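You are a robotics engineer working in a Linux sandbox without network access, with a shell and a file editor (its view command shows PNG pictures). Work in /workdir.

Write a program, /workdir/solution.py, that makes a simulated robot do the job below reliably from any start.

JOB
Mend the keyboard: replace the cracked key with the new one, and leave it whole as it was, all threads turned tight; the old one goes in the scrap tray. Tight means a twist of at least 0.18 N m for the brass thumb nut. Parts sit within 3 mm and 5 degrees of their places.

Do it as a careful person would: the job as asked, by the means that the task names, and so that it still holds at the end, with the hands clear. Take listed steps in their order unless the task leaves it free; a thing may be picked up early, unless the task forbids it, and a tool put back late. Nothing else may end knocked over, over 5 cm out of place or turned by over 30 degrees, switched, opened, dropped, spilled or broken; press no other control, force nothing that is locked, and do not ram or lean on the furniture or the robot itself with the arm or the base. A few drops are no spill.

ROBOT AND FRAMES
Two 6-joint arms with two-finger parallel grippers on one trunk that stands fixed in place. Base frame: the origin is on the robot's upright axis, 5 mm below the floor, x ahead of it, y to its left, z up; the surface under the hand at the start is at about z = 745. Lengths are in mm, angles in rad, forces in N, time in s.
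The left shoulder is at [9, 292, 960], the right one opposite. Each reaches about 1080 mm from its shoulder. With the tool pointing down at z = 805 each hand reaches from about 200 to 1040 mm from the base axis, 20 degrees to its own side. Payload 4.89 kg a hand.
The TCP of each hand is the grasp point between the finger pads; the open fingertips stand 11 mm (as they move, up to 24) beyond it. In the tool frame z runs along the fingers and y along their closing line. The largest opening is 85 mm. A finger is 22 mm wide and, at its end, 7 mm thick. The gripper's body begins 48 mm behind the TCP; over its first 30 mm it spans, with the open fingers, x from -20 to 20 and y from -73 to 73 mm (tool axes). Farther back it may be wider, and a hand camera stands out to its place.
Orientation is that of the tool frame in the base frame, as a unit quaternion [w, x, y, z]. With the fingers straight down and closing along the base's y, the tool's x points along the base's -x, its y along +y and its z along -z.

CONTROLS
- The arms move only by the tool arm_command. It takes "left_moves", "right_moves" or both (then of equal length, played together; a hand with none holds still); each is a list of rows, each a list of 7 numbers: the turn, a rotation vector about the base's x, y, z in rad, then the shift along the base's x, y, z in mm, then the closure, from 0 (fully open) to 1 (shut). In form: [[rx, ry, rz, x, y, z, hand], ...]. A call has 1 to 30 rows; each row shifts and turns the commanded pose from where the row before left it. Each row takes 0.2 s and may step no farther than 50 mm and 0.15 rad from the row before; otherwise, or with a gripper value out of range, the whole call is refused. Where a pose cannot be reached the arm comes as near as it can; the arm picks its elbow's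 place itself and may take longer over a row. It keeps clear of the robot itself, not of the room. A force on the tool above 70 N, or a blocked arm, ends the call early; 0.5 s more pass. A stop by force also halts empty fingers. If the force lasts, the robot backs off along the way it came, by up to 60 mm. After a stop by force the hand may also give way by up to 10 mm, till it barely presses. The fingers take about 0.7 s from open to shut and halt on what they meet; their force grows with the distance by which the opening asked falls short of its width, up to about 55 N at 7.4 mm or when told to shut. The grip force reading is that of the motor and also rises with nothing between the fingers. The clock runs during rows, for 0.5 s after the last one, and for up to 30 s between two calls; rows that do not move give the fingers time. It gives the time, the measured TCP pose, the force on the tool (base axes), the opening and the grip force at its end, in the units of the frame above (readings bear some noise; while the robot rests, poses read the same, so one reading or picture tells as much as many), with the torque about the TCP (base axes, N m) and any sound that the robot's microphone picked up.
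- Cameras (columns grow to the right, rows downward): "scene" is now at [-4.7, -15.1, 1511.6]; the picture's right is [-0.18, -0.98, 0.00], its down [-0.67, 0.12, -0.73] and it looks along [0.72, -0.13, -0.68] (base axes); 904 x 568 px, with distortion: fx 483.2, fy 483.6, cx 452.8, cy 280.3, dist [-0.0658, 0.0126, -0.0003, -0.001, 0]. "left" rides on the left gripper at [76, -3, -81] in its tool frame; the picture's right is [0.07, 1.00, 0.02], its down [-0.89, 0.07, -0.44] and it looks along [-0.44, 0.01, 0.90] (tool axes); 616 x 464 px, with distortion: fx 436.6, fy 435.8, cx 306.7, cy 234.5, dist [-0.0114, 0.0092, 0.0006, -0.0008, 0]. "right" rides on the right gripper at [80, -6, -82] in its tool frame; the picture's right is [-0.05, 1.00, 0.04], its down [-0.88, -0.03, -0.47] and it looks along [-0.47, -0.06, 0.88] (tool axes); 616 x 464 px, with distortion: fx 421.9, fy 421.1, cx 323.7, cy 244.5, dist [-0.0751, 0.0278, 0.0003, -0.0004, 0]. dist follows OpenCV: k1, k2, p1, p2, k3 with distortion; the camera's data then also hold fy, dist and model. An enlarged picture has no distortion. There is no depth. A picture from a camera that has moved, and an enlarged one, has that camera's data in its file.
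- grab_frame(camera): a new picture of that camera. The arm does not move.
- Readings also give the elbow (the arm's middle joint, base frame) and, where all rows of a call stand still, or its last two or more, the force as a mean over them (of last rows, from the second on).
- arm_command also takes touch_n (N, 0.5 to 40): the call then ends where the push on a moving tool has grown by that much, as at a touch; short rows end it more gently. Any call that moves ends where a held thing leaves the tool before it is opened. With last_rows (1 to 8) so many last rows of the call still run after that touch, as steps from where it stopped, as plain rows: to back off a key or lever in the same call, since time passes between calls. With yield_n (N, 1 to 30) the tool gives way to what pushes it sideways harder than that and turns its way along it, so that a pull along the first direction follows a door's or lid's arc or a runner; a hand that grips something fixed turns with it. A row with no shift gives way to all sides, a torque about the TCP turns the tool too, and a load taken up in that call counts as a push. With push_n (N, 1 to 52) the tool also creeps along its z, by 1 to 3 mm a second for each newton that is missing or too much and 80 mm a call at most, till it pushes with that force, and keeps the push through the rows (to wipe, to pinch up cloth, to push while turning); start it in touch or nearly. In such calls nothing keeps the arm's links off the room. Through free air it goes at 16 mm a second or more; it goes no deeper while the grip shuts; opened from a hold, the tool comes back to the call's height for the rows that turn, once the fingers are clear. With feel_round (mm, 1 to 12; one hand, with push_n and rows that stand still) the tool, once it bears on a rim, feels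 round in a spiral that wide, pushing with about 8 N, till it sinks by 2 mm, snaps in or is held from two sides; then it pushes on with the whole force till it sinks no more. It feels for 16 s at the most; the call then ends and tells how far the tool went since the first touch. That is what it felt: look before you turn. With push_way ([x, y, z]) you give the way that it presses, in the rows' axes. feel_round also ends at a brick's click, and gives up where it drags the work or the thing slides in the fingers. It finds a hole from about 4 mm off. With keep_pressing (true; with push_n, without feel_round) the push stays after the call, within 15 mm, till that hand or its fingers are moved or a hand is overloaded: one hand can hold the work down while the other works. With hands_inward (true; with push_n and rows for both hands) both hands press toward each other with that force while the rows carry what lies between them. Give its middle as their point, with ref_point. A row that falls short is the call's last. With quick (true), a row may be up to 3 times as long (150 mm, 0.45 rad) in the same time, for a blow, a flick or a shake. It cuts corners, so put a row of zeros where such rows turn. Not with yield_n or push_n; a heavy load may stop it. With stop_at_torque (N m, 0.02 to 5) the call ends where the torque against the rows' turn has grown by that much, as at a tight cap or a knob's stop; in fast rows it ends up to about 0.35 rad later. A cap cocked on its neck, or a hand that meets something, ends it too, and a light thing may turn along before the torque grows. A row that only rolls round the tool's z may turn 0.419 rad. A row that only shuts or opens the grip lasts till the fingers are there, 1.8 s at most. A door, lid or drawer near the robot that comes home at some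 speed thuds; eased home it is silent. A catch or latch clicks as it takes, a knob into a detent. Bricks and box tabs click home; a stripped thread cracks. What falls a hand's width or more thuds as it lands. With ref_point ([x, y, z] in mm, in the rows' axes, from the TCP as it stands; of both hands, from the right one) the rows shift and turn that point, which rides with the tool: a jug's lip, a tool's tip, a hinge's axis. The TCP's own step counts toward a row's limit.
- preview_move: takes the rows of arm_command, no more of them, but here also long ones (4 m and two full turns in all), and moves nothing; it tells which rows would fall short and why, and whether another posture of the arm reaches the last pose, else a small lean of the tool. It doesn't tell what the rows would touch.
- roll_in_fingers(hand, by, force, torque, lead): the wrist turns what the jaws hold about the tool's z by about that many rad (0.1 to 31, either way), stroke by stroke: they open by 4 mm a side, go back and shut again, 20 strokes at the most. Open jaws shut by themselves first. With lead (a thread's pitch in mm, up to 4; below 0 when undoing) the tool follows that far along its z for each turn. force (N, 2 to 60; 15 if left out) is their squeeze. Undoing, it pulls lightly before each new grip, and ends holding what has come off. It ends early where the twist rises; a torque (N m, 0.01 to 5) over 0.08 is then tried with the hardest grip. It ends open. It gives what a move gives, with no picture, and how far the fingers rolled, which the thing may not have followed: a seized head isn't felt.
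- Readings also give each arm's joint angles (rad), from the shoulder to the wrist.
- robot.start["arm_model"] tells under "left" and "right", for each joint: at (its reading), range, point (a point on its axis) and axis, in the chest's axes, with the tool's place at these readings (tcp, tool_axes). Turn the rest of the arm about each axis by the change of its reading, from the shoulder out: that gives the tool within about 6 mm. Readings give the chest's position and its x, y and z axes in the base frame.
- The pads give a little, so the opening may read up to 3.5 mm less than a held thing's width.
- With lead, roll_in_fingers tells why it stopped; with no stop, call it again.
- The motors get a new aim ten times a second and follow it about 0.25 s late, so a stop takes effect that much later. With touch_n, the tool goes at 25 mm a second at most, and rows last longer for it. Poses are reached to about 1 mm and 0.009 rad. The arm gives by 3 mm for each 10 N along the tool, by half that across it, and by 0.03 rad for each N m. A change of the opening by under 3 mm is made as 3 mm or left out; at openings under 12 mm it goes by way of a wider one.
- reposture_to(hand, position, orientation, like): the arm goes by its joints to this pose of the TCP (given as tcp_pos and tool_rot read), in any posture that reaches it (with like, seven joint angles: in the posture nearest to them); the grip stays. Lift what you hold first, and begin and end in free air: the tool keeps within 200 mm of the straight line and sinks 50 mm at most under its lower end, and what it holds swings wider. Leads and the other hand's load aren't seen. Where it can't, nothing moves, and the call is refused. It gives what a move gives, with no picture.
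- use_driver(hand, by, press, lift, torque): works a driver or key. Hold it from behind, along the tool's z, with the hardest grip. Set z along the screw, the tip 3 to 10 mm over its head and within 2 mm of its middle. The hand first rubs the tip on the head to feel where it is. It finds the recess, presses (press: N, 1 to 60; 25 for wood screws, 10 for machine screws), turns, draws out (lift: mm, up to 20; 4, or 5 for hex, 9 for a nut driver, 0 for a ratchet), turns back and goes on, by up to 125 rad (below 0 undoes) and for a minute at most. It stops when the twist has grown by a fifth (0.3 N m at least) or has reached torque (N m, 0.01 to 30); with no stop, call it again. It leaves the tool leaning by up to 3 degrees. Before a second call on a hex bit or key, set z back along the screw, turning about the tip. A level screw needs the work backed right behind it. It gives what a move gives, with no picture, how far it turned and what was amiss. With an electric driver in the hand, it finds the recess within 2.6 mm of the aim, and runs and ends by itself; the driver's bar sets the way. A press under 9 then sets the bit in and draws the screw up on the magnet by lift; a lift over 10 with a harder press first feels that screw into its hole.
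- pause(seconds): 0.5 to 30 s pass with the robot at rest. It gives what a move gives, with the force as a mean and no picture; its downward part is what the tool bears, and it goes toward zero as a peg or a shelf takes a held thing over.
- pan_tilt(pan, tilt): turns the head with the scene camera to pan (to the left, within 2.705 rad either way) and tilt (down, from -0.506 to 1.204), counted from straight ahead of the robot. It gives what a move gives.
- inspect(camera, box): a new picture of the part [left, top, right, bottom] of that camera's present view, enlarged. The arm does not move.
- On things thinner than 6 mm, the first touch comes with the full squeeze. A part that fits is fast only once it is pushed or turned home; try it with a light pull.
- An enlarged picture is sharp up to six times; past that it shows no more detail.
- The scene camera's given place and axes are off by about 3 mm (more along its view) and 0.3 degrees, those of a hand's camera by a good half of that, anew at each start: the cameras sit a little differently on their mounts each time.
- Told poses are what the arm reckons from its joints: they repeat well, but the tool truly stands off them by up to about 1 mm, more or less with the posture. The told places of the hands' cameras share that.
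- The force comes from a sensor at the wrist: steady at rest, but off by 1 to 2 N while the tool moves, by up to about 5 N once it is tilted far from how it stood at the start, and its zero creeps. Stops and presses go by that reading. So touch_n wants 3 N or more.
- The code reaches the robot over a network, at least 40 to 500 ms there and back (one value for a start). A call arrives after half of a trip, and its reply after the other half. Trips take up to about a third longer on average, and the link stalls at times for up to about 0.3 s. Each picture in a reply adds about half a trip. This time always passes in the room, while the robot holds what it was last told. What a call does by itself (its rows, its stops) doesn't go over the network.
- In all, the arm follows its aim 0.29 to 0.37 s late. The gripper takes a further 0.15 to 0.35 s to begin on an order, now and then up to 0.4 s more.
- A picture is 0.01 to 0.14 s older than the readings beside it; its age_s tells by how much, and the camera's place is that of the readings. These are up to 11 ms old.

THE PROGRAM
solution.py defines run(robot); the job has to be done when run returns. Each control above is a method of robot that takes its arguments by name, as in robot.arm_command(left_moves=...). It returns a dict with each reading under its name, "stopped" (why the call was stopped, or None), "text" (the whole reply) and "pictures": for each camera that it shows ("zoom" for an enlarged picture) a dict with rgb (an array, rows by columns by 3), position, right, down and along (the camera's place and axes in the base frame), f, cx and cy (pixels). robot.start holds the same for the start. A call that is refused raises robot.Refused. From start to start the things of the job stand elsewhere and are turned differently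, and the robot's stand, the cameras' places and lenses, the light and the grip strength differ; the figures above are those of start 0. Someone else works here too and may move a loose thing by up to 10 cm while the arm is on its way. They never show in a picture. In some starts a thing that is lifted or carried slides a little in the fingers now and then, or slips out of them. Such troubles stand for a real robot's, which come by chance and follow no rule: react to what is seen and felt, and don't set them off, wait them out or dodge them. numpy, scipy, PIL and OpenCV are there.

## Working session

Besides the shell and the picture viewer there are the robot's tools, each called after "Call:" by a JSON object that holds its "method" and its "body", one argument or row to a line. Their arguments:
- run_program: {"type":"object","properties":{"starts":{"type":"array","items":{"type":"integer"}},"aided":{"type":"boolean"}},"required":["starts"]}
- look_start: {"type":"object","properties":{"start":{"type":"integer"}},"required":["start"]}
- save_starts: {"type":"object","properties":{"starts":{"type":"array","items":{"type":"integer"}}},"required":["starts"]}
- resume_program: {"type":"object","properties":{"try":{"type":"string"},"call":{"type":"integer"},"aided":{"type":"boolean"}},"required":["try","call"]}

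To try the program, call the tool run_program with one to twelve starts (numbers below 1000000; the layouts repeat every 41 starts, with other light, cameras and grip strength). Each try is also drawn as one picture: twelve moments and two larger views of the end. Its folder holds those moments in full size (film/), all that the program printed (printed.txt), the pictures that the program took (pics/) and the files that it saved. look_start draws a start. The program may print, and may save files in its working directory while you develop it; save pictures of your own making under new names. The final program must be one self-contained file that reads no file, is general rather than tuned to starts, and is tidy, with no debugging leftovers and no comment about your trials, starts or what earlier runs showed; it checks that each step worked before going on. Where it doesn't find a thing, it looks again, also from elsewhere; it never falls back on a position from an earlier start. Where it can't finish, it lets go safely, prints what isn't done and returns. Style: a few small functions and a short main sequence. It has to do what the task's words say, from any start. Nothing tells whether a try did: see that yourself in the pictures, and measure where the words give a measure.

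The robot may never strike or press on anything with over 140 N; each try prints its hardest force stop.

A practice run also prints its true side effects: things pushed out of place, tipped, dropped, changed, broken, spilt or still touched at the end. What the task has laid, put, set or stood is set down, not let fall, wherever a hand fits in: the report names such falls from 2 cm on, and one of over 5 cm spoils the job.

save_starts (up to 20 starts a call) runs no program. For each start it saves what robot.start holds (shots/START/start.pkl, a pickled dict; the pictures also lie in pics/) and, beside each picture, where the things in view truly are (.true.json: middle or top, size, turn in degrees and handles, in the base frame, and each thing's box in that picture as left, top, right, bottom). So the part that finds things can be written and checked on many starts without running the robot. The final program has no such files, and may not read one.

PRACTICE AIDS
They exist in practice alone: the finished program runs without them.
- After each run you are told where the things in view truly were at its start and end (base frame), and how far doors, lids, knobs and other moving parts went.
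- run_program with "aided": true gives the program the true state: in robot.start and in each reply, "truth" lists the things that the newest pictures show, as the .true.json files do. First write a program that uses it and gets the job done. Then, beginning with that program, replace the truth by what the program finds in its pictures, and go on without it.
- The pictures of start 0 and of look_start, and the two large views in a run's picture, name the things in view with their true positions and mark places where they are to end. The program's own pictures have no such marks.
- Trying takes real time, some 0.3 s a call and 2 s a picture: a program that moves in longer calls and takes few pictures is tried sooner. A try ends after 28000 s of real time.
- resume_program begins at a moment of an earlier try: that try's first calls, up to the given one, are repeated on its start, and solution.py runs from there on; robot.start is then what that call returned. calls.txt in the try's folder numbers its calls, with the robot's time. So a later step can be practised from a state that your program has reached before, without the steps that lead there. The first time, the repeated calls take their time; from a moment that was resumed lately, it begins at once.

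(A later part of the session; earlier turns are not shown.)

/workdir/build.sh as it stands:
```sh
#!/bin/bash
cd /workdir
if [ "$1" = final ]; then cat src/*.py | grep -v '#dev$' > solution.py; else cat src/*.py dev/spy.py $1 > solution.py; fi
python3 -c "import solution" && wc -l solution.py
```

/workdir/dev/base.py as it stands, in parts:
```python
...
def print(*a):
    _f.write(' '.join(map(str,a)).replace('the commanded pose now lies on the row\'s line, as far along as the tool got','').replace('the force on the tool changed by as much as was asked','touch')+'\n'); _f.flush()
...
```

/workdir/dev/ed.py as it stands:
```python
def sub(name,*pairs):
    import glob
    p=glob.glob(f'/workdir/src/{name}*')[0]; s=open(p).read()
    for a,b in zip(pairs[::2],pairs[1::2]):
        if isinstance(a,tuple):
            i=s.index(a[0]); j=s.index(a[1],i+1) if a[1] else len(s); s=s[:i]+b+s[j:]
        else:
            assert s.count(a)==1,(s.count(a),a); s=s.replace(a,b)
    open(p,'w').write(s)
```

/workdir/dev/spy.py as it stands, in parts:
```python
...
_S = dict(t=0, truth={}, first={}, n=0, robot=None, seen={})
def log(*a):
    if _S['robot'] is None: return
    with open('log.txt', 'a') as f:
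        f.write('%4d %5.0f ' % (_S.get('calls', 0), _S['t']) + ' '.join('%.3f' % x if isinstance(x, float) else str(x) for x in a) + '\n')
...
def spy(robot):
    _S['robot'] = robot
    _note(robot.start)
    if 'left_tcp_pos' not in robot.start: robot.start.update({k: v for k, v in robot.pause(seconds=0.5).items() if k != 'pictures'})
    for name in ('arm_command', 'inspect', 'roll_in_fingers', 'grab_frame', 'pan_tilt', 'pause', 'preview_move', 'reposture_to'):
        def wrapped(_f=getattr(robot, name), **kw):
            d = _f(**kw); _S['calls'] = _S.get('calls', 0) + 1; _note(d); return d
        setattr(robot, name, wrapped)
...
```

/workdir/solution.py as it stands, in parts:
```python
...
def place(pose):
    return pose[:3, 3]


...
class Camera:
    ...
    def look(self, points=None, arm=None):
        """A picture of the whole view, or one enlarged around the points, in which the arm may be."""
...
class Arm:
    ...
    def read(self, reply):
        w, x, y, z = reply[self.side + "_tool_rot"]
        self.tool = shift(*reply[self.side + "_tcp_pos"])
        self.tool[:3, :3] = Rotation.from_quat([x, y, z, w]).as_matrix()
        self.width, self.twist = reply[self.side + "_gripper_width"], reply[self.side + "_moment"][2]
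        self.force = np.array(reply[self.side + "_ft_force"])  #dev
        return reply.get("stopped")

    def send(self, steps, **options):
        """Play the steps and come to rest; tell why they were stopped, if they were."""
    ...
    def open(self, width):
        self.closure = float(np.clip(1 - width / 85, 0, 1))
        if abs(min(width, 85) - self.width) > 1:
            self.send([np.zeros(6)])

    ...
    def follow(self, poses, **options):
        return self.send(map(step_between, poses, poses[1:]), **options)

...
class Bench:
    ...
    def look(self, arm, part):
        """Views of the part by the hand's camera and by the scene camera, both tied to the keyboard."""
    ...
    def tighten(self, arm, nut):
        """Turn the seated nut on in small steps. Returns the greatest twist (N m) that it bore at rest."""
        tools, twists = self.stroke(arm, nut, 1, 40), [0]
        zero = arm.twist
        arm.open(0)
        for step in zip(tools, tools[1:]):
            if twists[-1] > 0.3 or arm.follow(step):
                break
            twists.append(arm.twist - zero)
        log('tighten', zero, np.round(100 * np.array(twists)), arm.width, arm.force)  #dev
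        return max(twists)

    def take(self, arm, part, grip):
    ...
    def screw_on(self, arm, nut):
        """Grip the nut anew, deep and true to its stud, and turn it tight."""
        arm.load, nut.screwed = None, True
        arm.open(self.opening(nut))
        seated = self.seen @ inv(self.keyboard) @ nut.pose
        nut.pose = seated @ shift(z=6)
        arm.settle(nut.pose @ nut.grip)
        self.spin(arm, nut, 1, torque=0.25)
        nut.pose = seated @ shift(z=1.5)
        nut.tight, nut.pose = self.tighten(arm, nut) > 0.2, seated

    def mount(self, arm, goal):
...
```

View /tmp/a.png

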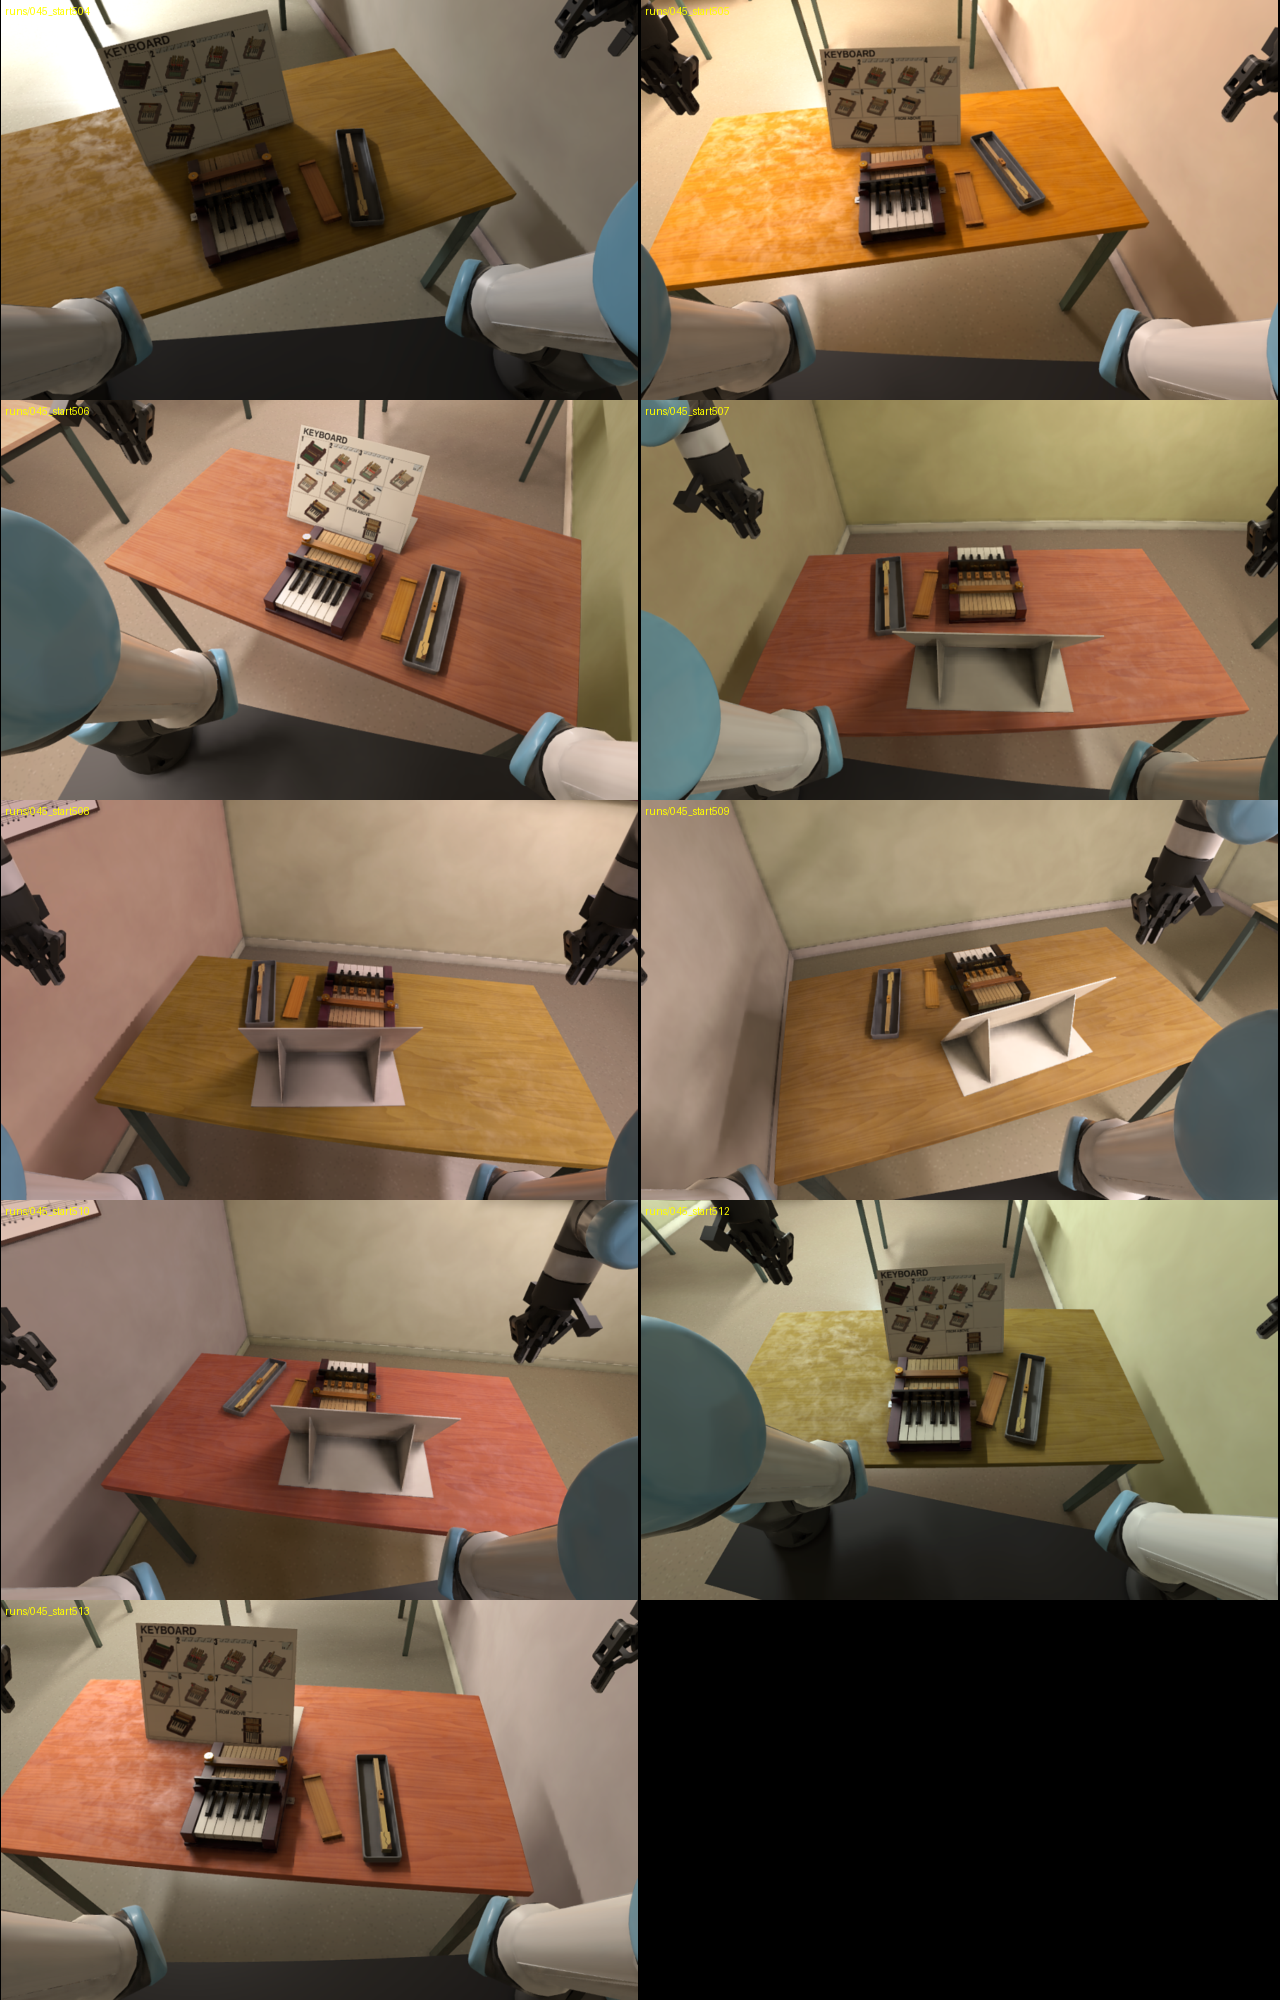

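```bash
cd /workdir && cat /tmp/t.py; cat > /tmp/t9.py <<'E'

def run(robot):
    side = min(('left', 'right'), key=lambda s: robot.pause(seconds=0.5)[s + '_tcp_pos'][2])
    def cmd(rows, c):
        return robot.arm_command(**{side + '_moves': [[0, 0, r, 0, 0, 0, c] for r in rows]})
    def yaw(d):
        t = robot.inspect(camera=side, box=[0, 0, 616, 464])['truth']
        return min((x for x in t if 'nut' in x['name']), key=lambda x: norm(np.subtract(x['centre'], d[side + '_tcp_pos'])))['yaw']
    d = robot.pause(seconds=0.5)
    print('open', [robot.pause(seconds=0.5)[side + '_moment'][2] for _ in range(4)], yaw(d))
    cmd([0, 0, 0], 1)
    for k in range(14):
        d = cmd([-0.05, 0, 0], 1)
        a = [d[side + '_moment'][2]] + [robot.pause(seconds=0.5)[side + '_moment'][2] for _ in range(6)]
        b = [robot.pause(seconds=2)[side + '_moment'][2] for _ in range(2)]
        print(k, np.round(100 * np.array(a)), np.round(100 * np.array(b)), 'yaw', yaw(d), d[side + '_gripper_width'])
E
./build.sh /tmp/t9.py
```

```text
def run(robot):
    spy(robot)
    if 'arm_model' not in robot.start: robot.start['arm_model']={'left':{'point':[[60,420,0]]},'right':{'point':[[60,-420,0]]}}
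    def nut(y):
        return min((t for t in robot.grab_frame(camera='scene')['truth'] if 'nut' in t['name']),key=lambda t:abs(t['centre'][1]-y))
    side,y,p='left',180,0
    arm=Arm(robot,side); t=nut(y)
    top=shift(*t['centre'])@shift(z=6.8)
    g=tool_at([0,0,11*p-11.7],0,[0,-p,0])@shift(z=-fingertip(23.5))
    arm.move(shift(z=60)@top@g); arm.open(32); arm.settle(shift(z=30)@top@g); arm.lower(top@g,8); m0=arm.moment
    st=lambda tag: print(tag,'hand %.1f'%np.degrees(lean_and_yaw(arm.tool)[1]),'nut',nut(y)['yaw']-t['yaw'],'w',arm.width,'M %.2f'%(arm.moment-m0)[2])
    for k in range(2):
        st('open'); arm.open(0); st('shut')
        for j in range(7):
            d=robot.arm_command(left_moves=[[0,0,-0.012,0,0,0,1]]*5); arm.read(d); st('  turn')
        print(d['text'][:900] if k else '')
        arm.open(32); st('opened'); arm.settle(top@g)
    st('open'); arm.open(0); st('shut')
    for j in range(12):
        d=robot.arm_command(left_moves=[[0,0,0.012,0,0,0,1]]*5); arm.read(d); st('  undo')
    arm.open(32); arm.move(shift(z=60)@arm.tool)
1225 solution.py
```

Call:
{"method": "resume_program", "body": {
  "try": "045_start508",
  "call": 236,
  "aided": true
}}

```text
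start 508: the program ran to its end; ended at 1361 s after 149 calls; force stops 0; side effects: wk nut0 is still touched; picture: runs/046_start508/film.png
truly, at the start (base frame, mm): c piano key middle [858.0, -226.0, 785.0], turned 81.0 degrees; c sharp piano key middle [832.0, -212.0, 785.0], turned 81.0 degrees; new key middle [894.0, 2.0, 755.0], turned -101.0 degrees; d sharp piano key middle [837.0, -183.0, 785.0], turned 81.0 degrees; e piano key middle [865.0, -177.0, 785.0], turned 81.0 degrees; f piano key middle [869.0, -152.0, 785.0], turned 81.0 degrees; f sharp piano key middle [843.0, -139.0, 785.0], turned 81.0 degrees; g piano key middle [872.0, -128.0, 785.0], turned 81.0 degrees; g sharp piano key middle [847.0, -111.0, 785.0], turned 81.0 degrees; a piano key middle [876.0, -103.0, 785.0], turned 81.0 degrees; a sharp piano key middle [852.0, -83.0, 785.0], turned 81.0 degrees; b piano key middle [880.0, -78.0, 785.0], turned 81.0 degrees; key stop rail middle [789.0, -140.0, 801.0], turned 81.0 degrees; name board middle [888.0, -155.0, 818.0], turned 81.0 degrees; brass thumb nut middle [774.0, -245.0, 814.0], turned 81.0 degrees; brass thumb nut middle [805.0, -36.0, 814.0], turned 81.0 degrees
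truly, at the end (base frame, mm): c piano key middle [858.0, -226.0, 785.0], turned 81.0 degrees; c sharp piano key middle [832.0, -212.0, 785.0], turned 81.0 degrees; new key middle [861.0, -202.0, 785.0], turned 81.0 degrees; d sharp piano key middle [837.0, -183.0, 785.0], turned 81.0 degrees; e piano key middle [865.0, -177.0, 785.0], turned 81.0 degrees; f piano key middle [869.0, -152.0, 785.0], turned 81.0 degrees; f sharp piano key middle [843.0, -139.0, 785.0], turned 81.0 degrees; g piano key middle [872.0, -128.0, 785.0], turned 81.0 degrees; g sharp piano key middle [847.0, -111.0, 785.0], turned 81.0 degrees; a piano key middle [876.0, -103.0, 785.0], turned 81.0 degrees; a sharp piano key middle [852.0, -83.0, 785.0], turned 81.0 degrees; b piano key middle [880.0, -78.0, 785.0], turned 81.0 degrees; key stop rail middle [790.0, -141.0, 801.0], turned 81.0 degrees; name board middle [714.0, -501.0, 761.0], turned 81.0 degrees; brass thumb nut middle [774.0, -245.0, 814.0], turned -77.0 degrees; brass thumb nut middle [793.0, -366.0, 744.0], turned 82.0 degrees
open [-0.01, -0.01, -0.01, -0.01] -48.0
0 [ 43.  10. -28.  -1. -10. -38.  19.] [-32.  13.] yaw -47.0 25.9
1 [ -8. -12.  21.   9.  18.  16. -24.] [16.  9.] yaw -47.0 25.6
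2 [ 37.  11. -13.   3.  15. -27.  22.] [-14.  18.] yaw -49.0 25.6
3 [ 21. -19.  36. -17.  -7.   8. -25.] [ 22. -25.] yaw -51.0 25.6
4 [ 42. -10.  21. -19.   8.  34. -10.] [ 23. -20.] yaw -54.0 25.6
5 [ 61.   9. -15.   5.  38.  22.  25.] [-15. -27.] yaw -56.0 25.6
6 [53. -6. 46. 30. 48. 35. 37.] [ 0. 42.] yaw -59.0 25.6
7 [ 70.  50. -11.  28.  39. -19.  25.] [32. 51.] yaw -61.0 25.6
8 [35. 41. 36. 32. -5. 33. -6.] [-12. -12.] yaw -64.0 25.6
9 [80. 40. 48. 21. 26. 49. -7.] [ 7. 30.] yaw -67.0 25.6
10 [46. 31. 32. 40. 29. 17. 24.] [32. 50.] yaw -69.0 25.6
11 [97. 34. 38. 31. 45. 45. 56.] [-4.  2.] yaw -72.0 25.6
12 [47. 38. 50. 29. 13.  6. 43.] [ 3. 34.] yaw -74.0 25.9
13 [62. 48. 17. 33. 27. 28. 16.] [25. 28.] yaw -77.0 25.9
```

```bash
cd /workdir && cat > /tmp/tlib.py <<'E'

class Rig:
    def __init__(s, robot):
        s.r = robot; d = robot.pause(seconds=0.5)
        s.side = min(('left', 'right'), key=lambda k: d[k + '_tcp_pos'][2])
        s.pos, s.zero, s.w0 = d[s.side + '_tcp_pos'], d[s.side + '_moment'][2], d[s.side + '_gripper_width']
        s.c, s.a = 1 - s.w0 / 85, 0
        s.size = s.nut()['size'][0]
    def cmd(s, rows, **k):
        d = s.r.arm_command(**{s.side + '_moves': [[0, 0, r, 0, 0, 0, s.c] for r in rows]}, **k); s.a += sum(rows); s.d = d
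        for key in d:
            if ('sound' in key or 'hear' in key or key == 'stopped') and d[key]: print('   !!', key, d[key])
        if 'crack' in d['text']: print('   !! CRACK')
        return d[s.side + '_moment'][2] - s.zero
    def grip(s, w):
        s.c = 1 - w / 85; return s.cmd([0] * 5)
    def rest(s, n):
        return np.array([s.r.pause(seconds=0.5)[s.side + '_moment'][2] - s.zero for _ in range(n)])
    def nut(s):
        t = s.r.inspect(camera=s.side, box=[0, 0, 616, 464])['truth']
        return min((x for x in t if 'nut' in x['name']), key=lambda x: norm(np.subtract(x['centre'], s.pos)))
    def back(s, to=0):
        s.grip(s.w0); s.cmd([(to - s.a) / 10] * 10 + [0, 0])
    def state(s):
        return 'hand %.0f nut %.0f w %.1f F %.0f' % (np.degrees(s.a), s.nut()['yaw'], s.d[s.side + '_gripper_width'], s.d[s.side + '_gripper_force'])
def c(a): return ' '.join('%d' % round(100 * x) for x in a)
E
cat /tmp/tlib.py - > /tmp/t9.py <<'E'
def run(robot):
    s = Rig(robot)
    for short in 1, 2, 3, 4, 5, 6, 8:
        s.grip(s.size - short)
        print('short', short, c(s.rest(8)), s.state())
        s.grip(s.w0)
    for short in 2, 3.5:
        s.grip(s.size - short)
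        for k in range(3):
            print('soft', short, c([s.cmd([-0.03]) for _ in range(5)]), s.state())
        s.back()
    for stroke in range(4):
        s.grip(0)
        for k in range(5):
            a = [s.cmd([-0.02]) for _ in range(10)]
            print('hard', c(a), 'mean %.2f' % np.mean(a), s.state())
        s.back()
E
./build.sh /tmp/t9.py
```

```text
1252 solution.py
```

Call:
{"method": "resume_program", "body": {
  "try": "045_start508",
  "call": 236,
  "aided": true
}}

```text
start 508: the program ran to its end; ended at 1540 s after 353 calls; force stops 0; side effects: the hand isn't clear of wk stop; picture: runs/047_start508/film.png
truly, at the start (base frame, mm): c piano key middle [858.0, -226.0, 785.0], turned 81.0 degrees; c sharp piano key middle [832.0, -212.0, 785.0], turned 81.0 degrees; new key middle [894.0, 2.0, 755.0], turned -101.0 degrees; d sharp piano key middle [837.0, -183.0, 785.0], turned 81.0 degrees; e piano key middle [865.0, -177.0, 785.0], turned 81.0 degrees; f piano key middle [869.0, -152.0, 785.0], turned 81.0 degrees; f sharp piano key middle [843.0, -139.0, 785.0], turned 81.0 degrees; g piano key middle [872.0, -128.0, 785.0], turned 81.0 degrees; g sharp piano key middle [847.0, -111.0, 785.0], turned 81.0 degrees; a piano key middle [876.0, -103.0, 785.0], turned 81.0 degrees; a sharp piano key middle [852.0, -83.0, 785.0], turned 81.0 degrees; b piano key middle [880.0, -78.0, 785.0], turned 81.0 degrees; key stop rail middle [789.0, -140.0, 801.0], turned 81.0 degrees; name board middle [888.0, -155.0, 818.0], turned 81.0 degrees; brass thumb nut middle [774.0, -245.0, 814.0], turned 81.0 degrees; brass thumb nut middle [805.0, -36.0, 814.0], turned 81.0 degrees
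truly, at the end (base frame, mm): c piano key middle [858.0, -226.0, 785.0], turned 81.0 degrees; c sharp piano key middle [832.0, -212.0, 785.0], turned 81.0 degrees; new key middle [861.0, -202.0, 785.0], turned 81.0 degrees; d sharp piano key middle [837.0, -183.0, 785.0], turned 81.0 degrees; e piano key middle [865.0, -177.0, 785.0], turned 81.0 degrees; f piano key middle [869.0, -152.0, 785.0], turned 81.0 degrees; f sharp piano key middle [843.0, -139.0, 785.0], turned 81.0 degrees; g piano key middle [872.0, -128.0, 785.0], turned 81.0 degrees; g sharp piano key middle [847.0, -111.0, 785.0], turned 81.0 degrees; a piano key middle [876.0, -103.0, 785.0], turned 81.0 degrees; a sharp piano key middle [852.0, -83.0, 785.0], turned 81.0 degrees; b piano key middle [880.0, -78.0, 785.0], turned 81.0 degrees; key stop rail middle [790.0, -141.0, 801.0], turned 81.0 degrees; name board middle [714.0, -501.0, 761.0], turned 81.0 degrees; brass thumb nut middle [774.0, -245.0, 814.0], turned -125.0 degrees; brass thumb nut middle [793.0, -366.0, 744.0], turned 82.0 degrees
short 1 -2 -2 -2 -2 -4 -2 -2 -2 hand 0 nut -48 w 26.3 F 6
short 2 -3 0 -1 -6 -2 -5 -1 -1 hand 0 nut -48 w 26.3 F 14
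short 3 0 -3 -7 -7 0 -5 -9 -3 hand 0 nut -48 w 26.3 F 26
short 4 -7 4 -23 1 -11 -26 4 -20 hand 0 nut -48 w 25.9 F 47
short 5 -27 1 -21 -5 -30 -16 -10 -6 hand 0 nut -46 w 25.9 F 52
short 6 -26 -9 -11 -25 -24 -20 -1 -24 hand 0 nut -45 w 25.9 F 54
short 8 -17 8 10 -7 -22 -6 -6 -20 hand 0 nut -42 w 25.9 F 87
soft 2 21 27 26 28 36 hand -9 nut -45 w 25.9 F 24
soft 2 28 32 29 26 16 hand -17 nut -47 w 26.3 F 19
soft 2 20 16 17 17 16 hand -26 nut -48 w 26.3 F 20
soft 3.5 16 9 19 27 30 hand -9 nut -48 w 25.6 F 31
soft 3.5 31 45 45 41 44 hand -17 nut -51 w 25.9 F 33
soft 3.5 43 40 42 38 39 hand -26 nut -53 w 26.3 F 37
hard 14 58 21 46 27 51 5 1 25 32 mean 0.28 hand -11 nut -56 w 25.9 F 89
hard 44 38 48 60 35 53 21 75 47 60 mean 0.48 hand -23 nut -61 w 25.6 F 90
hard 28 40 75 74 45 49 56 50 82 71 mean 0.57 hand -34 nut -69 w 25.9 F 90
hard 83 95 71 73 60 55 69 46 48 50 mean 0.65 hand -46 nut -75 w 26.3 F 90
hard 50 88 73 66 58 68 51 84 48 70 mean 0.66 hand -57 nut -80 w 26.3 F 89
hard 21 37 29 27 16 29 25 58 30 43 mean 0.32 hand -11 nut -81 w 25.6 F 90
hard 32 65 44 59 49 103 24 69 105 81 mean 0.63 hand -23 nut -87 w 25.9 F 89
hard 100 78 85 64 59 92 80 83 52 62 mean 0.76 hand -34 nut -91 w 26.3 F 90
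hard 72 49 52 43 50 63 32 70 58 45 mean 0.53 hand -46 nut -94 w 26.3 F 90
hard 36 27 32 37 47 31 54 55 83 83 mean 0.48 hand -57 nut -96 w 25.6 F 89
hard 35 59 91 113 111 98 74 90 84 85 mean 0.84 hand -11 nut -101 w 26.3 F 90
hard 60 79 78 76 53 82 70 78 58 61 mean 0.70 hand -23 nut -104 w 26.3 F 89
hard 50 55 56 42 41 29 33 48 56 60 mean 0.47 hand -34 nut -105 w 25.6 F 90
hard 58 55 68 79 80 83 87 114 90 101 mean 0.82 hand -46 nut -110 w 25.9 F 90
hard 86 88 83 102 76 75 83 27 50 49 mean 0.72 hand -57 nut -114 w 26.3 F 90
hard 9 66 68 44 52 40 -4 52 33 24 mean 0.38 hand -11 nut -115 w 25.9 F 90
hard 59 31 62 54 82 67 78 70 75 79 mean 0.66 hand -23 nut -117 w 25.9 F 90
hard 86 104 77 73 66 82 79 94 93 63 mean 0.82 hand -34 nut -122 w 26.3 F 90
hard 81 66 87 57 77 65 57 52 62 53 mean 0.66 hand -46 nut -123 w 25.9 F 90
hard 37 43 44 51 58 68 73 59 92 100 mean 0.62 hand -57 nut -125 w 25.6 F 90
```

```bash
cd /workdir && python3 - <<'E'
exec(open('dev/ed.py').read())
sub('40','''        """Turn the seated nut on in small steps. Returns the greatest twist (N m) that it bore at rest."""
        tools, twists = self.stroke(arm, nut, 1, 40), [0]
''','''        """Turn the seated nut on in small steps. Returns the greatest twist (N m) that it bore,
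        as a mean over ten steps, since single readings jitter under a hard grip."""
        tools, twists, borne = self.stroke(arm, nut, 1, 50), [], 0
''',
'''            if twists[-1] > 0.3 or arm.follow(step):
                break
            twists.append(arm.twist - zero)
        log('tighten', zero, np.round(100 * np.array(twists)), arm.width, arm.force)  #dev
        return max(twists)
''','''            if borne > 0.38 or arm.follow(step):
                break
            twists.append(arm.twist - zero)
            borne = max(borne, sum(twists[-10:]) / 10)
        log('tighten', borne, np.round(100 * np.array(twists)).astype(int).tolist(), arm.width)  #dev
        return borne
''',
'''        nut.tight, nut.pose = self.tighten(arm, nut) > 0.2, seated
''','''        nut.tight = any(self.tighten(arm, nut) > enough for enough in (0.3, 0.25, 0.2))
        probe(self, arm, nut)  #dev
        nut.pose = seated
''')
open('dev/spy.py','a').write('''def probe(b, arm, nut):
    if not _S['truth']: return
    def yaw():
        arm.camera.look()
        return min((t for t in _S['truth'] if 'nut' in t['name']), key=lambda t: norm(place(arm.tool) - t['centre']))['yaw']
    w = arm.width
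    tools = b.stroke(arm, nut, 1, 20); zero, y0 = arm.twist, yaw()
    arm.open(w - 2.8); arm.send(np.zeros((3, 6))); tw = []
    for step in list(zip(tools, tools[1:]))[:12]:
        arm.follow(step); tw.append(int(round(100 * (arm.twist - zero))))
    log('probe', tw, 'nut turned', yaw() - y0, 'of -34')
''')
E
./build.sh; grep -n "def tighten" -A16 solution.py
```

```text
1224 solution.py
909:    def tighten(self, arm, nut):
910-        """Turn the seated nut on in small steps. Returns the greatest twist (N m) that it bore,
911-        as a mean over ten steps, since single readings jitter under a hard grip."""
912-        tools, twists, borne = self.stroke(arm, nut, 1, 50), [], 0
913-        zero = arm.twist
914-        arm.open(0)
915-        for step in zip(tools, tools[1:]):
916-            if borne > 0.38 or arm.follow(step):
917-                break
918-            twists.append(arm.twist - zero)
919-            borne = max(borne, sum(twists[-10:]) / 10)
920-        log('tighten', borne, np.round(100 * np.array(twists)).astype(int).tolist(), arm.width)  #dev
921-        return borne
922-
923-    def take(self, arm, part, grip):
924-        """Grip the part, unscrew it if need be, and lift it."""
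925-        self.travel(arm, self.hover(self.stance(arm, part, grip) @ grip))
```

Call:
{"method": "run_program", "body": {
  "starts": [68,514,515,516,517,518,520,521],
  "aided": true
}}

```text
start 68: the program ran to its end; ended at 1935 s after 765 calls; force stops 0; side effects: none; picture: runs/048_start68/film.png
truly, at the start (base frame, mm): c piano key middle [834.0, 152.0, 776.0], turned -90.0 degrees; c sharp piano key middle [859.0, 143.0, 776.0], turned -90.0 degrees; new key middle [807.0, -93.0, 757.0], turned -102.0 degrees; d sharp piano key middle [859.0, 115.0, 776.0], turned -90.0 degrees; e piano key middle [834.0, 106.0, 776.0], turned -90.0 degrees; f piano key middle [833.0, 84.0, 776.0], turned -90.0 degrees; f sharp piano key middle [858.0, 75.0, 776.0], turned -90.0 degrees; g piano key middle [833.0, 61.0, 776.0], turned -90.0 degrees; g sharp piano key middle [858.0, 49.0, 776.0], turned -90.0 degrees; a piano key middle [833.0, 38.0, 776.0], turned -90.0 degrees; a sharp piano key middle [858.0, 23.0, 776.0], turned -90.0 degrees; b piano key middle [833.0, 15.0, 776.0], turned -90.0 degrees; key stop rail middle [907.0, 83.0, 790.0], turned -90.0 degrees; name board middle [816.0, 84.0, 806.0], turned -90.0 degrees; brass thumb nut middle [908.0, 180.0, 803.0], turned -90.0 degrees; brass thumb nut middle [906.0, -14.0, 803.0], turned -90.0 degrees
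truly, at the end (base frame, mm): c piano key middle [834.0, 152.0, 776.0], turned -90.0 degrees; c sharp piano key middle [859.0, 143.0, 776.0], turned -90.0 degrees; new key middle [833.0, 129.0, 776.0], turned -91.0 degrees; d sharp piano key middle [859.0, 115.0, 776.0], turned -91.0 degrees; e piano key middle [834.0, 106.0, 776.0], turned -90.0 degrees; f piano key middle [833.0, 84.0, 776.0], turned -90.0 degrees; f sharp piano key middle [858.0, 75.0, 776.0], turned -90.0 degrees; g piano key middle [833.0, 61.0, 776.0], turned -90.0 degrees; g sharp piano key middle [858.0, 49.0, 776.0], turned -90.0 degrees; a piano key middle [833.0, 38.0, 776.0], turned -90.0 degrees; a sharp piano key middle [858.0, 23.0, 776.0], turned -90.0 degrees; b piano key middle [833.0, 15.0, 776.0], turned -90.0 degrees; key stop rail middle [906.0, 82.0, 790.0], turned -90.0 degrees; name board middle [815.0, 83.0, 806.0], turned -90.0 degrees; brass thumb nut middle [908.0, 180.0, 803.0], turned -100.0 degrees; brass thumb nut middle [906.0, -14.0, 803.0], turned 114.0 degrees
The keyboard is mended.

start 514: the program ran to its end; ended at 1473 s after 339 calls; force stops 0; side effects: none; picture: runs/048_start514/film.png
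truly, at the start (base frame, mm): c piano key middle [744.0, -227.0, 797.0], turned 84.0 degrees; c sharp piano key middle [717.0, -214.0, 797.0], turned 84.0 degrees; new key middle [681.0, 38.0, 777.0], turned 91.0 degrees; d sharp piano key middle [721.0, -184.0, 797.0], turned 84.0 degrees; e piano key middle [749.0, -177.0, 797.0], turned 84.0 degrees; f piano key middle [752.0, -152.0, 797.0], turned 84.0 degrees; f sharp piano key middle [726.0, -140.0, 797.0], turned 84.0 degrees; g piano key middle [755.0, -127.0, 797.0], turned 84.0 degrees; g sharp piano key middle [729.0, -112.0, 797.0], turned 84.0 degrees; a piano key middle [757.0, -102.0, 797.0], turned 84.0 degrees; a sharp piano key middle [732.0, -83.0, 797.0], turned 84.0 degrees; b piano key middle [760.0, -77.0, 797.0], turned 84.0 degrees; key stop rail middle [672.0, -143.0, 813.0], turned 84.0 degrees; name board middle [771.0, -154.0, 830.0], turned 84.0 degrees; brass thumb nut middle [660.0, -249.0, 826.0], turned 84.0 degrees; brass thumb nut middle [683.0, -37.0, 826.0], turned 84.0 degrees
truly, at the end (base frame, mm): c piano key middle [744.0, -227.0, 797.0], turned 84.0 degrees; c sharp piano key middle [717.0, -214.0, 797.0], turned 84.0 degrees; new key middle [746.0, -202.0, 797.0], turned 84.0 degrees; d sharp piano key middle [721.0, -184.0, 797.0], turned 84.0 degrees; e piano key middle [749.0, -177.0, 797.0], turned 84.0 degrees; f piano key middle [752.0, -152.0, 797.0], turned 84.0 degrees; f sharp piano key middle [726.0, -140.0, 797.0], turned 84.0 degrees; g piano key middle [755.0, -127.0, 797.0], turned 84.0 degrees; g sharp piano key middle [729.0, -112.0, 797.0], turned 84.0 degrees; a piano key middle [757.0, -102.0, 797.0], turned 84.0 degrees; a sharp piano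 key middle [732.0, -83.0, 797.0], turned 84.0 degrees; b piano key middle [760.0, -77.0, 797.0], turned 84.0 degrees; key stop rail middle [672.0, -143.0, 813.0], turned 84.0 degrees; name board middle [772.0, -154.0, 830.0], turned 84.0 degrees; brass thumb nut middle [660.0, -249.0, 826.0], turned 94.0 degrees; brass thumb nut middle [683.0, -37.0, 826.0], turned 78.0 degrees
The keyboard is mended.

start 515: the program ran to its end; ended at 1368 s after 351 calls; force stops 0; side effects: none; picture: runs/048_start515/film.png
truly, at the start (base frame, mm): c piano key middle [723.0, 111.0, 775.0], turned -80.0 degrees; c sharp piano key middle [749.0, 107.0, 776.0], turned -80.0 degrees; new key middle [738.0, -128.0, 758.0], turned 94.0 degrees; d sharp piano key middle [754.0, 80.0, 776.0], turned -80.0 degrees; e piano key middle [731.0, 67.0, 775.0], turned -80.0 degrees; f piano key middle [735.0, 45.0, 775.0], turned -80.0 degrees; f sharp piano key middle [761.0, 42.0, 776.0], turned -80.0 degrees; g piano key middle [739.0, 23.0, 775.0], turned -80.0 degrees; g sharp piano key middle [765.0, 17.0, 776.0], turned -80.0 degrees; a piano key middle [743.0, 1.0, 775.0], turned -80.0 degrees; a sharp piano key middle [770.0, -8.0, 776.0], turned -80.0 degrees; b piano key middle [747.0, -20.0, 775.0], turned -80.0 degrees; key stop rail middle [806.0, 58.0, 789.0], turned -80.0 degrees; name board middle [718.0, 42.0, 805.0], turned -80.0 degrees; brass thumb nut middle [789.0, 151.0, 802.0], turned -80.0 degrees; brass thumb nut middle [823.0, -35.0, 802.0], turned -80.0 degrees
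truly, at the end (base frame, mm): c piano key middle [723.0, 111.0, 775.0], turned -79.0 degrees; c sharp piano key middle [749.0, 107.0, 776.0], turned -79.0 degrees; new key middle [727.0, 89.0, 775.0], turned -79.0 degrees; d sharp piano key middle [754.0, 80.0, 776.0], turned -80.0 degrees; e piano key middle [731.0, 67.0, 775.0], turned -79.0 degrees; f piano key middle [735.0, 45.0, 775.0], turned -80.0 degrees; f sharp piano key middle [761.0, 42.0, 776.0], turned -80.0 degrees; g piano key middle [739.0, 23.0, 775.0], turned -80.0 degrees; g sharp piano key middle [765.0, 17.0, 776.0], turned -80.0 degrees; a piano key middle [743.0, 1.0, 775.0], turned -80.0 degrees; a sharp piano key middle [770.0, -8.0, 776.0], turned -80.0 degrees; b piano key middle [747.0, -20.0, 775.0], turned -80.0 degrees; key stop rail middle [805.0, 59.0, 789.0], turned -80.0 degrees; name board middle [718.0, 42.0, 805.0], turned -79.0 degrees; brass thumb nut middle [789.0, 151.0, 802.0], turned -82.0 degrees; brass thumb nut middle [823.0, -35.0, 802.0], turned 84.0 degrees
The keyboard is mended.

start 516: the program ran to its end; ended at 1424 s after 330 calls; force stops 0; side effects: none; picture: runs/048_start516/film.png
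truly, at the start (base frame, mm): c piano key middle [591.0, 240.0, 781.0], turned -100.0 degrees; c sharp piano key middle [616.0, 226.0, 782.0], turned -100.0 degrees; new key middle [567.0, 14.0, 752.0], turned 76.0 degrees; d sharp piano key middle [611.0, 197.0, 782.0], turned -100.0 degrees; e piano key middle [583.0, 192.0, 781.0], turned -100.0 degrees; f piano key middle [579.0, 168.0, 781.0], turned -100.0 degrees; f sharp piano key middle [604.0, 155.0, 782.0], turned -100.0 degrees; g piano key middle [575.0, 144.0, 781.0], turned -100.0 degrees; g sharp piano key middle [600.0, 128.0, 782.0], turned -100.0 degrees; a piano key middle [571.0, 121.0, 781.0], turned -100.0 degrees; a sharp piano key middle [595.0, 101.0, 782.0], turned -100.0 degrees; b piano key middle [567.0, 97.0, 781.0], turned -100.0 degrees; key stop rail middle [656.0, 155.0, 796.0], turned -100.0 degrees; name board middle [561.0, 171.0, 813.0], turned -100.0 degrees; brass thumb nut middle [673.0, 257.0, 810.0], turned -100.0 degrees; brass thumb nut middle [639.0, 54.0, 810.0], turned -100.0 degrees
truly, at the end (base frame, mm): c piano key middle [591.0, 240.0, 781.0], turned -100.0 degrees; c sharp piano key middle [616.0, 226.0, 782.0], turned -100.0 degrees; new key middle [587.0, 216.0, 781.0], turned -99.0 degrees; d sharp piano key middle [611.0, 197.0, 782.0], turned -99.0 degrees; e piano key middle [583.0, 192.0, 781.0], turned -100.0 degrees; f piano key middle [579.0, 168.0, 781.0], turned -100.0 degrees; f sharp piano key middle [604.0, 155.0, 782.0], turned -100.0 degrees; g piano key middle [575.0, 144.0, 781.0], turned -100.0 degrees; g sharp piano key middle [600.0, 128.0, 782.0], turned -100.0 degrees; a piano key middle [571.0, 121.0, 781.0], turned -100.0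 degrees; a sharp piano key middle [595.0, 101.0, 782.0], turned -100.0 degrees; b piano key middle [567.0, 97.0, 781.0], turned -100.0 degrees; key stop rail middle [656.0, 155.0, 796.0], turned -100.0 degrees; name board middle [561.0, 171.0, 813.0], turned -100.0 degrees; brass thumb nut middle [673.0, 257.0, 810.0], turned -29.0 degrees; brass thumb nut middle [639.0, 54.0, 810.0], turned -40.0 degrees
The keyboard is mended.

start 517: the program ran to its end; ended at 1337 s after 341 calls; force stops 0; side effects: none; picture: runs/048_start517/film.png
truly, at the start (base frame, mm): c piano key middle [780.0, -269.0, 783.0], turned 81.0 degrees; c sharp piano key middle [758.0, -256.0, 784.0], turned 81.0 degrees; new key middle [817.0, -32.0, 762.0], turned -90.0 degrees; d sharp piano key middle [762.0, -230.0, 784.0], turned 81.0 degrees; e piano key middle [787.0, -225.0, 783.0], turned 81.0 degrees; f piano key middle [791.0, -203.0, 783.0], turned 81.0 degrees; f sharp piano key middle [768.0, -191.0, 784.0], turned 81.0 degrees; g piano key middle [794.0, -181.0, 783.0], turned 81.0 degrees; g sharp piano key middle [772.0, -166.0, 784.0], turned 81.0 degrees; a piano key middle [797.0, -159.0, 783.0], turned 81.0 degrees; a sharp piano key middle [776.0, -141.0, 784.0], turned 81.0 degrees; b piano key middle [801.0, -137.0, 783.0], turned 81.0 degrees; key stop rail middle [720.0, -191.0, 797.0], turned 81.0 degrees; name board middle [808.0, -205.0, 813.0], turned 81.0 degrees; brass thumb nut middle [705.0, -285.0, 810.0], turned 81.0 degrees; brass thumb nut middle [734.0, -98.0, 810.0], turned 81.0 degrees
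truly, at the end (base frame, mm): c piano key middle [780.0, -268.0, 783.0], turned 81.0 degrees; c sharp piano key middle [758.0, -256.0, 784.0], turned 81.0 degrees; new key middle [783.0, -246.0, 783.0], turned 81.0 degrees; d sharp piano key middle [762.0, -230.0, 784.0], turned 81.0 degrees; e piano key middle [787.0, -225.0, 783.0], turned 82.0 degrees; f piano key middle [791.0, -202.0, 783.0], turned 81.0 degrees; f sharp piano key middle [768.0, -191.0, 784.0], turned 81.0 degrees; g piano key middle [794.0, -181.0, 783.0], turned 81.0 degrees; g sharp piano key middle [772.0, -166.0, 784.0], turned 81.0 degrees; a piano key middle [797.0, -159.0, 783.0], turned 81.0 degrees; a sharp piano key middle [776.0, -141.0, 784.0], turned 81.0 degrees; b piano key middle [801.0, -137.0, 783.0], turned 81.0 degrees; key stop rail middle [720.0, -192.0, 797.0], turned 81.0 degrees; name board middle [808.0, -205.0, 813.0], turned 81.0 degrees; brass thumb nut middle [705.0, -285.0, 810.0], turned -75.0 degrees; brass thumb nut middle [734.0, -98.0, 810.0], turned -89.0 degrees
The keyboard is mended.

start 518: the program ran to its end; ended at 1613 s after 365 calls; force stops 0; side effects: none; picture: runs/048_start518/film.png
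truly, at the start (base frame, mm): c piano key middle [811.0, -203.0, 791.0], turned 77.0 degrees; c sharp piano key middle [787.0, -188.0, 791.0], turned 77.0 degrees; new key middle [835.0, 44.0, 765.0], turned -113.0 degrees; d sharp piano key middle [794.0, -159.0, 791.0], turned 77.0 degrees; e piano key middle [822.0, -155.0, 791.0], turned 77.0 degrees; f piano key middle [828.0, -131.0, 791.0], turned 77.0 degrees; f sharp piano key middle [803.0, -117.0, 791.0], turned 77.0 degrees; g piano key middle [833.0, -107.0, 791.0], turned 77.0 degrees; g sharp piano key middle [810.0, -89.0, 791.0], turned 77.0 degrees; a piano key middle [839.0, -83.0, 791.0], turned 77.0 degrees; a sharp piano key middle [816.0, -61.0, 791.0], turned 77.0 degrees; b piano key middle [844.0, -59.0, 791.0], turned 77.0 degrees; key stop rail middle [750.0, -113.0, 806.0], turned 77.0 degrees; name board middle [846.0, -135.0, 824.0], turned 77.0 degrees; brass thumb nut middle [727.0, -216.0, 820.0], turned 77.0 degrees; brass thumb nut middle [774.0, -11.0, 820.0], turned 77.0 degrees
truly, at the end (base frame, mm): c piano key middle [811.0, -203.0, 791.0], turned 77.0 degrees; c sharp piano key middle [787.0, -188.0, 791.0], turned 77.0 degrees; new key middle [816.0, -180.0, 791.0], turned 77.0 degrees; d sharp piano key middle [794.0, -159.0, 791.0], turned 77.0 degrees; e piano key middle [822.0, -155.0, 791.0], turned 77.0 degrees; f piano key middle [828.0, -131.0, 791.0], turned 77.0 degrees; f sharp piano key middle [803.0, -117.0, 791.0], turned 77.0 degrees; g piano key middle [833.0, -107.0, 791.0], turned 77.0 degrees; g sharp piano key middle [810.0, -89.0, 791.0], turned 77.0 degrees; a piano key middle [839.0, -83.0, 791.0], turned 77.0 degrees; a sharp piano key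 middle [816.0, -61.0, 791.0], turned 77.0 degrees; b piano key middle [844.0, -59.0, 791.0], turned 77.0 degrees; key stop rail middle [751.0, -113.0, 806.0], turned 77.0 degrees; name board middle [847.0, -135.0, 824.0], turned 77.0 degrees; brass thumb nut middle [727.0, -216.0, 820.0], turned 138.0 degrees; brass thumb nut middle [774.0, -11.0, 820.0], turned 123.0 degrees
The keyboard is mended.

start 520: the program ran to its end; ended at 1595 s after 372 calls; force stops 0; side effects: none; picture: runs/048_start520/film.png
truly, at the start (base frame, mm): c piano key middle [849.0, -201.0, 795.0], turned 86.0 degrees; c sharp piano key middle [822.0, -189.0, 796.0], turned 86.0 degrees; new key middle [817.0, 68.0, 776.0], turned 70.0 degrees; d sharp piano key middle [824.0, -159.0, 796.0], turned 86.0 degrees; e piano key middle [852.0, -151.0, 795.0], turned 86.0 degrees; f piano key middle [854.0, -125.0, 795.0], turned 86.0 degrees; f sharp piano key middle [827.0, -115.0, 796.0], turned 86.0 degrees; g piano key middle [856.0, -100.0, 795.0], turned 86.0 degrees; g sharp piano key middle [829.0, -86.0, 796.0], turned 86.0 degrees; a piano key middle [858.0, -75.0, 795.0], turned 86.0 degrees; a sharp piano key middle [831.0, -57.0, 796.0], turned 86.0 degrees; b piano key middle [859.0, -50.0, 795.0], turned 86.0 degrees; key stop rail middle [773.0, -120.0, 811.0], turned 86.0 degrees; name board middle [874.0, -127.0, 829.0], turned 86.0 degrees; brass thumb nut middle [765.0, -227.0, 825.0], turned 86.0 degrees; brass thumb nut middle [780.0, -12.0, 825.0], turned 86.0 degrees
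truly, at the end (base frame, mm): c piano key middle [849.0, -201.0, 795.0], turned 86.0 degrees; c sharp piano key middle [822.0, -189.0, 796.0], turned 86.0 degrees; new key middle [851.0, -176.0, 795.0], turned 86.0 degrees; d sharp piano key middle [824.0, -159.0, 796.0], turned 86.0 degrees; e piano key middle [852.0, -151.0, 795.0], turned 86.0 degrees; f piano key middle [854.0, -125.0, 795.0], turned 86.0 degrees; f sharp piano key middle [827.0, -115.0, 796.0], turned 86.0 degrees; g piano key middle [856.0, -100.0, 795.0], turned 86.0 degrees; g sharp piano key middle [829.0, -86.0, 796.0], turned 86.0 degrees; a piano key middle [858.0, -75.0, 795.0], turned 86.0 degrees; a sharp piano key middle [831.0, -57.0, 796.0], turned 86.0 degrees; b piano key middle [859.0, -50.0, 795.0], turned 86.0 degrees; key stop rail middle [774.0, -119.0, 811.0], turned 86.0 degrees; name board middle [874.0, -127.0, 829.0], turned 86.0 degrees; brass thumb nut middle [765.0, -227.0, 825.0], turned -44.0 degrees; brass thumb nut middle [780.0, -12.0, 825.0], turned -52.0 degrees
The keyboard is mended.

start 521: the program ran to its end; ended at 1531 s after 387 calls; force stops 0; side effects: none; picture: runs/048_start521/film.png
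truly, at the start (base frame, mm): c piano key middle [774.0, -156.0, 795.0], turned 92.0 degrees; c sharp piano key middle [747.0, -147.0, 795.0], turned 92.0 degrees; new key middle [776.0, 112.0, 776.0], turned 67.0 degrees; d sharp piano key middle [746.0, -118.0, 795.0], turned 92.0 degrees; e piano key middle [772.0, -108.0, 795.0], turned 92.0 degrees; f piano key middle [772.0, -83.0, 795.0], turned 92.0 degrees; f sharp piano key middle [745.0, -75.0, 795.0], turned 92.0 degrees; g piano key middle [771.0, -59.0, 795.0], turned 92.0 degrees; g sharp piano key middle [744.0, -48.0, 795.0], turned 92.0 degrees; a piano key middle [770.0, -35.0, 795.0], turned 92.0 degrees; a sharp piano key middle [743.0, -20.0, 795.0], turned 92.0 degrees; b piano key middle [770.0, -10.0, 795.0], turned 92.0 degrees; key stop rail middle [693.0, -86.0, 810.0], turned 92.0 degrees; name board middle [791.0, -83.0, 827.0], turned 92.0 degrees; brass thumb nut middle [697.0, -189.0, 824.0], turned 92.0 degrees; brass thumb nut middle [690.0, 18.0, 824.0], turned 92.0 degrees
truly, at the end (base frame, mm): c piano key middle [774.0, -156.0, 795.0], turned 92.0 degrees; c sharp piano key middle [747.0, -147.0, 795.0], turned 92.0 degrees; new key middle [773.0, -132.0, 795.0], turned 92.0 degrees; d sharp piano key middle [746.0, -118.0, 795.0], turned 92.0 degrees; e piano key middle [772.0, -108.0, 795.0], turned 92.0 degrees; f piano key middle [772.0, -83.0, 795.0], turned 92.0 degrees; f sharp piano key middle [745.0, -75.0, 795.0], turned 92.0 degrees; g piano key middle [771.0, -59.0, 795.0], turned 92.0 degrees; g sharp piano key middle [744.0, -48.0, 795.0], turned 92.0 degrees; a piano key middle [770.0, -35.0, 795.0], turned 92.0 degrees; a sharp piano key middle [743.0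, -20.0, 795.0], turned 92.0 degrees; b piano key middle [770.0, -10.0, 795.0], turned 92.0 degrees; key stop rail middle [694.0, -86.0, 810.0], turned 92.0 degrees; name board middle [791.0, -82.0, 827.0], turned 92.0 degrees; brass thumb nut middle [697.0, -189.0, 824.0], turned -35.0 degrees; brass thumb nut middle [690.0, 18.0, 824.0], turned -48.0 degrees
The keyboard is mended.
```

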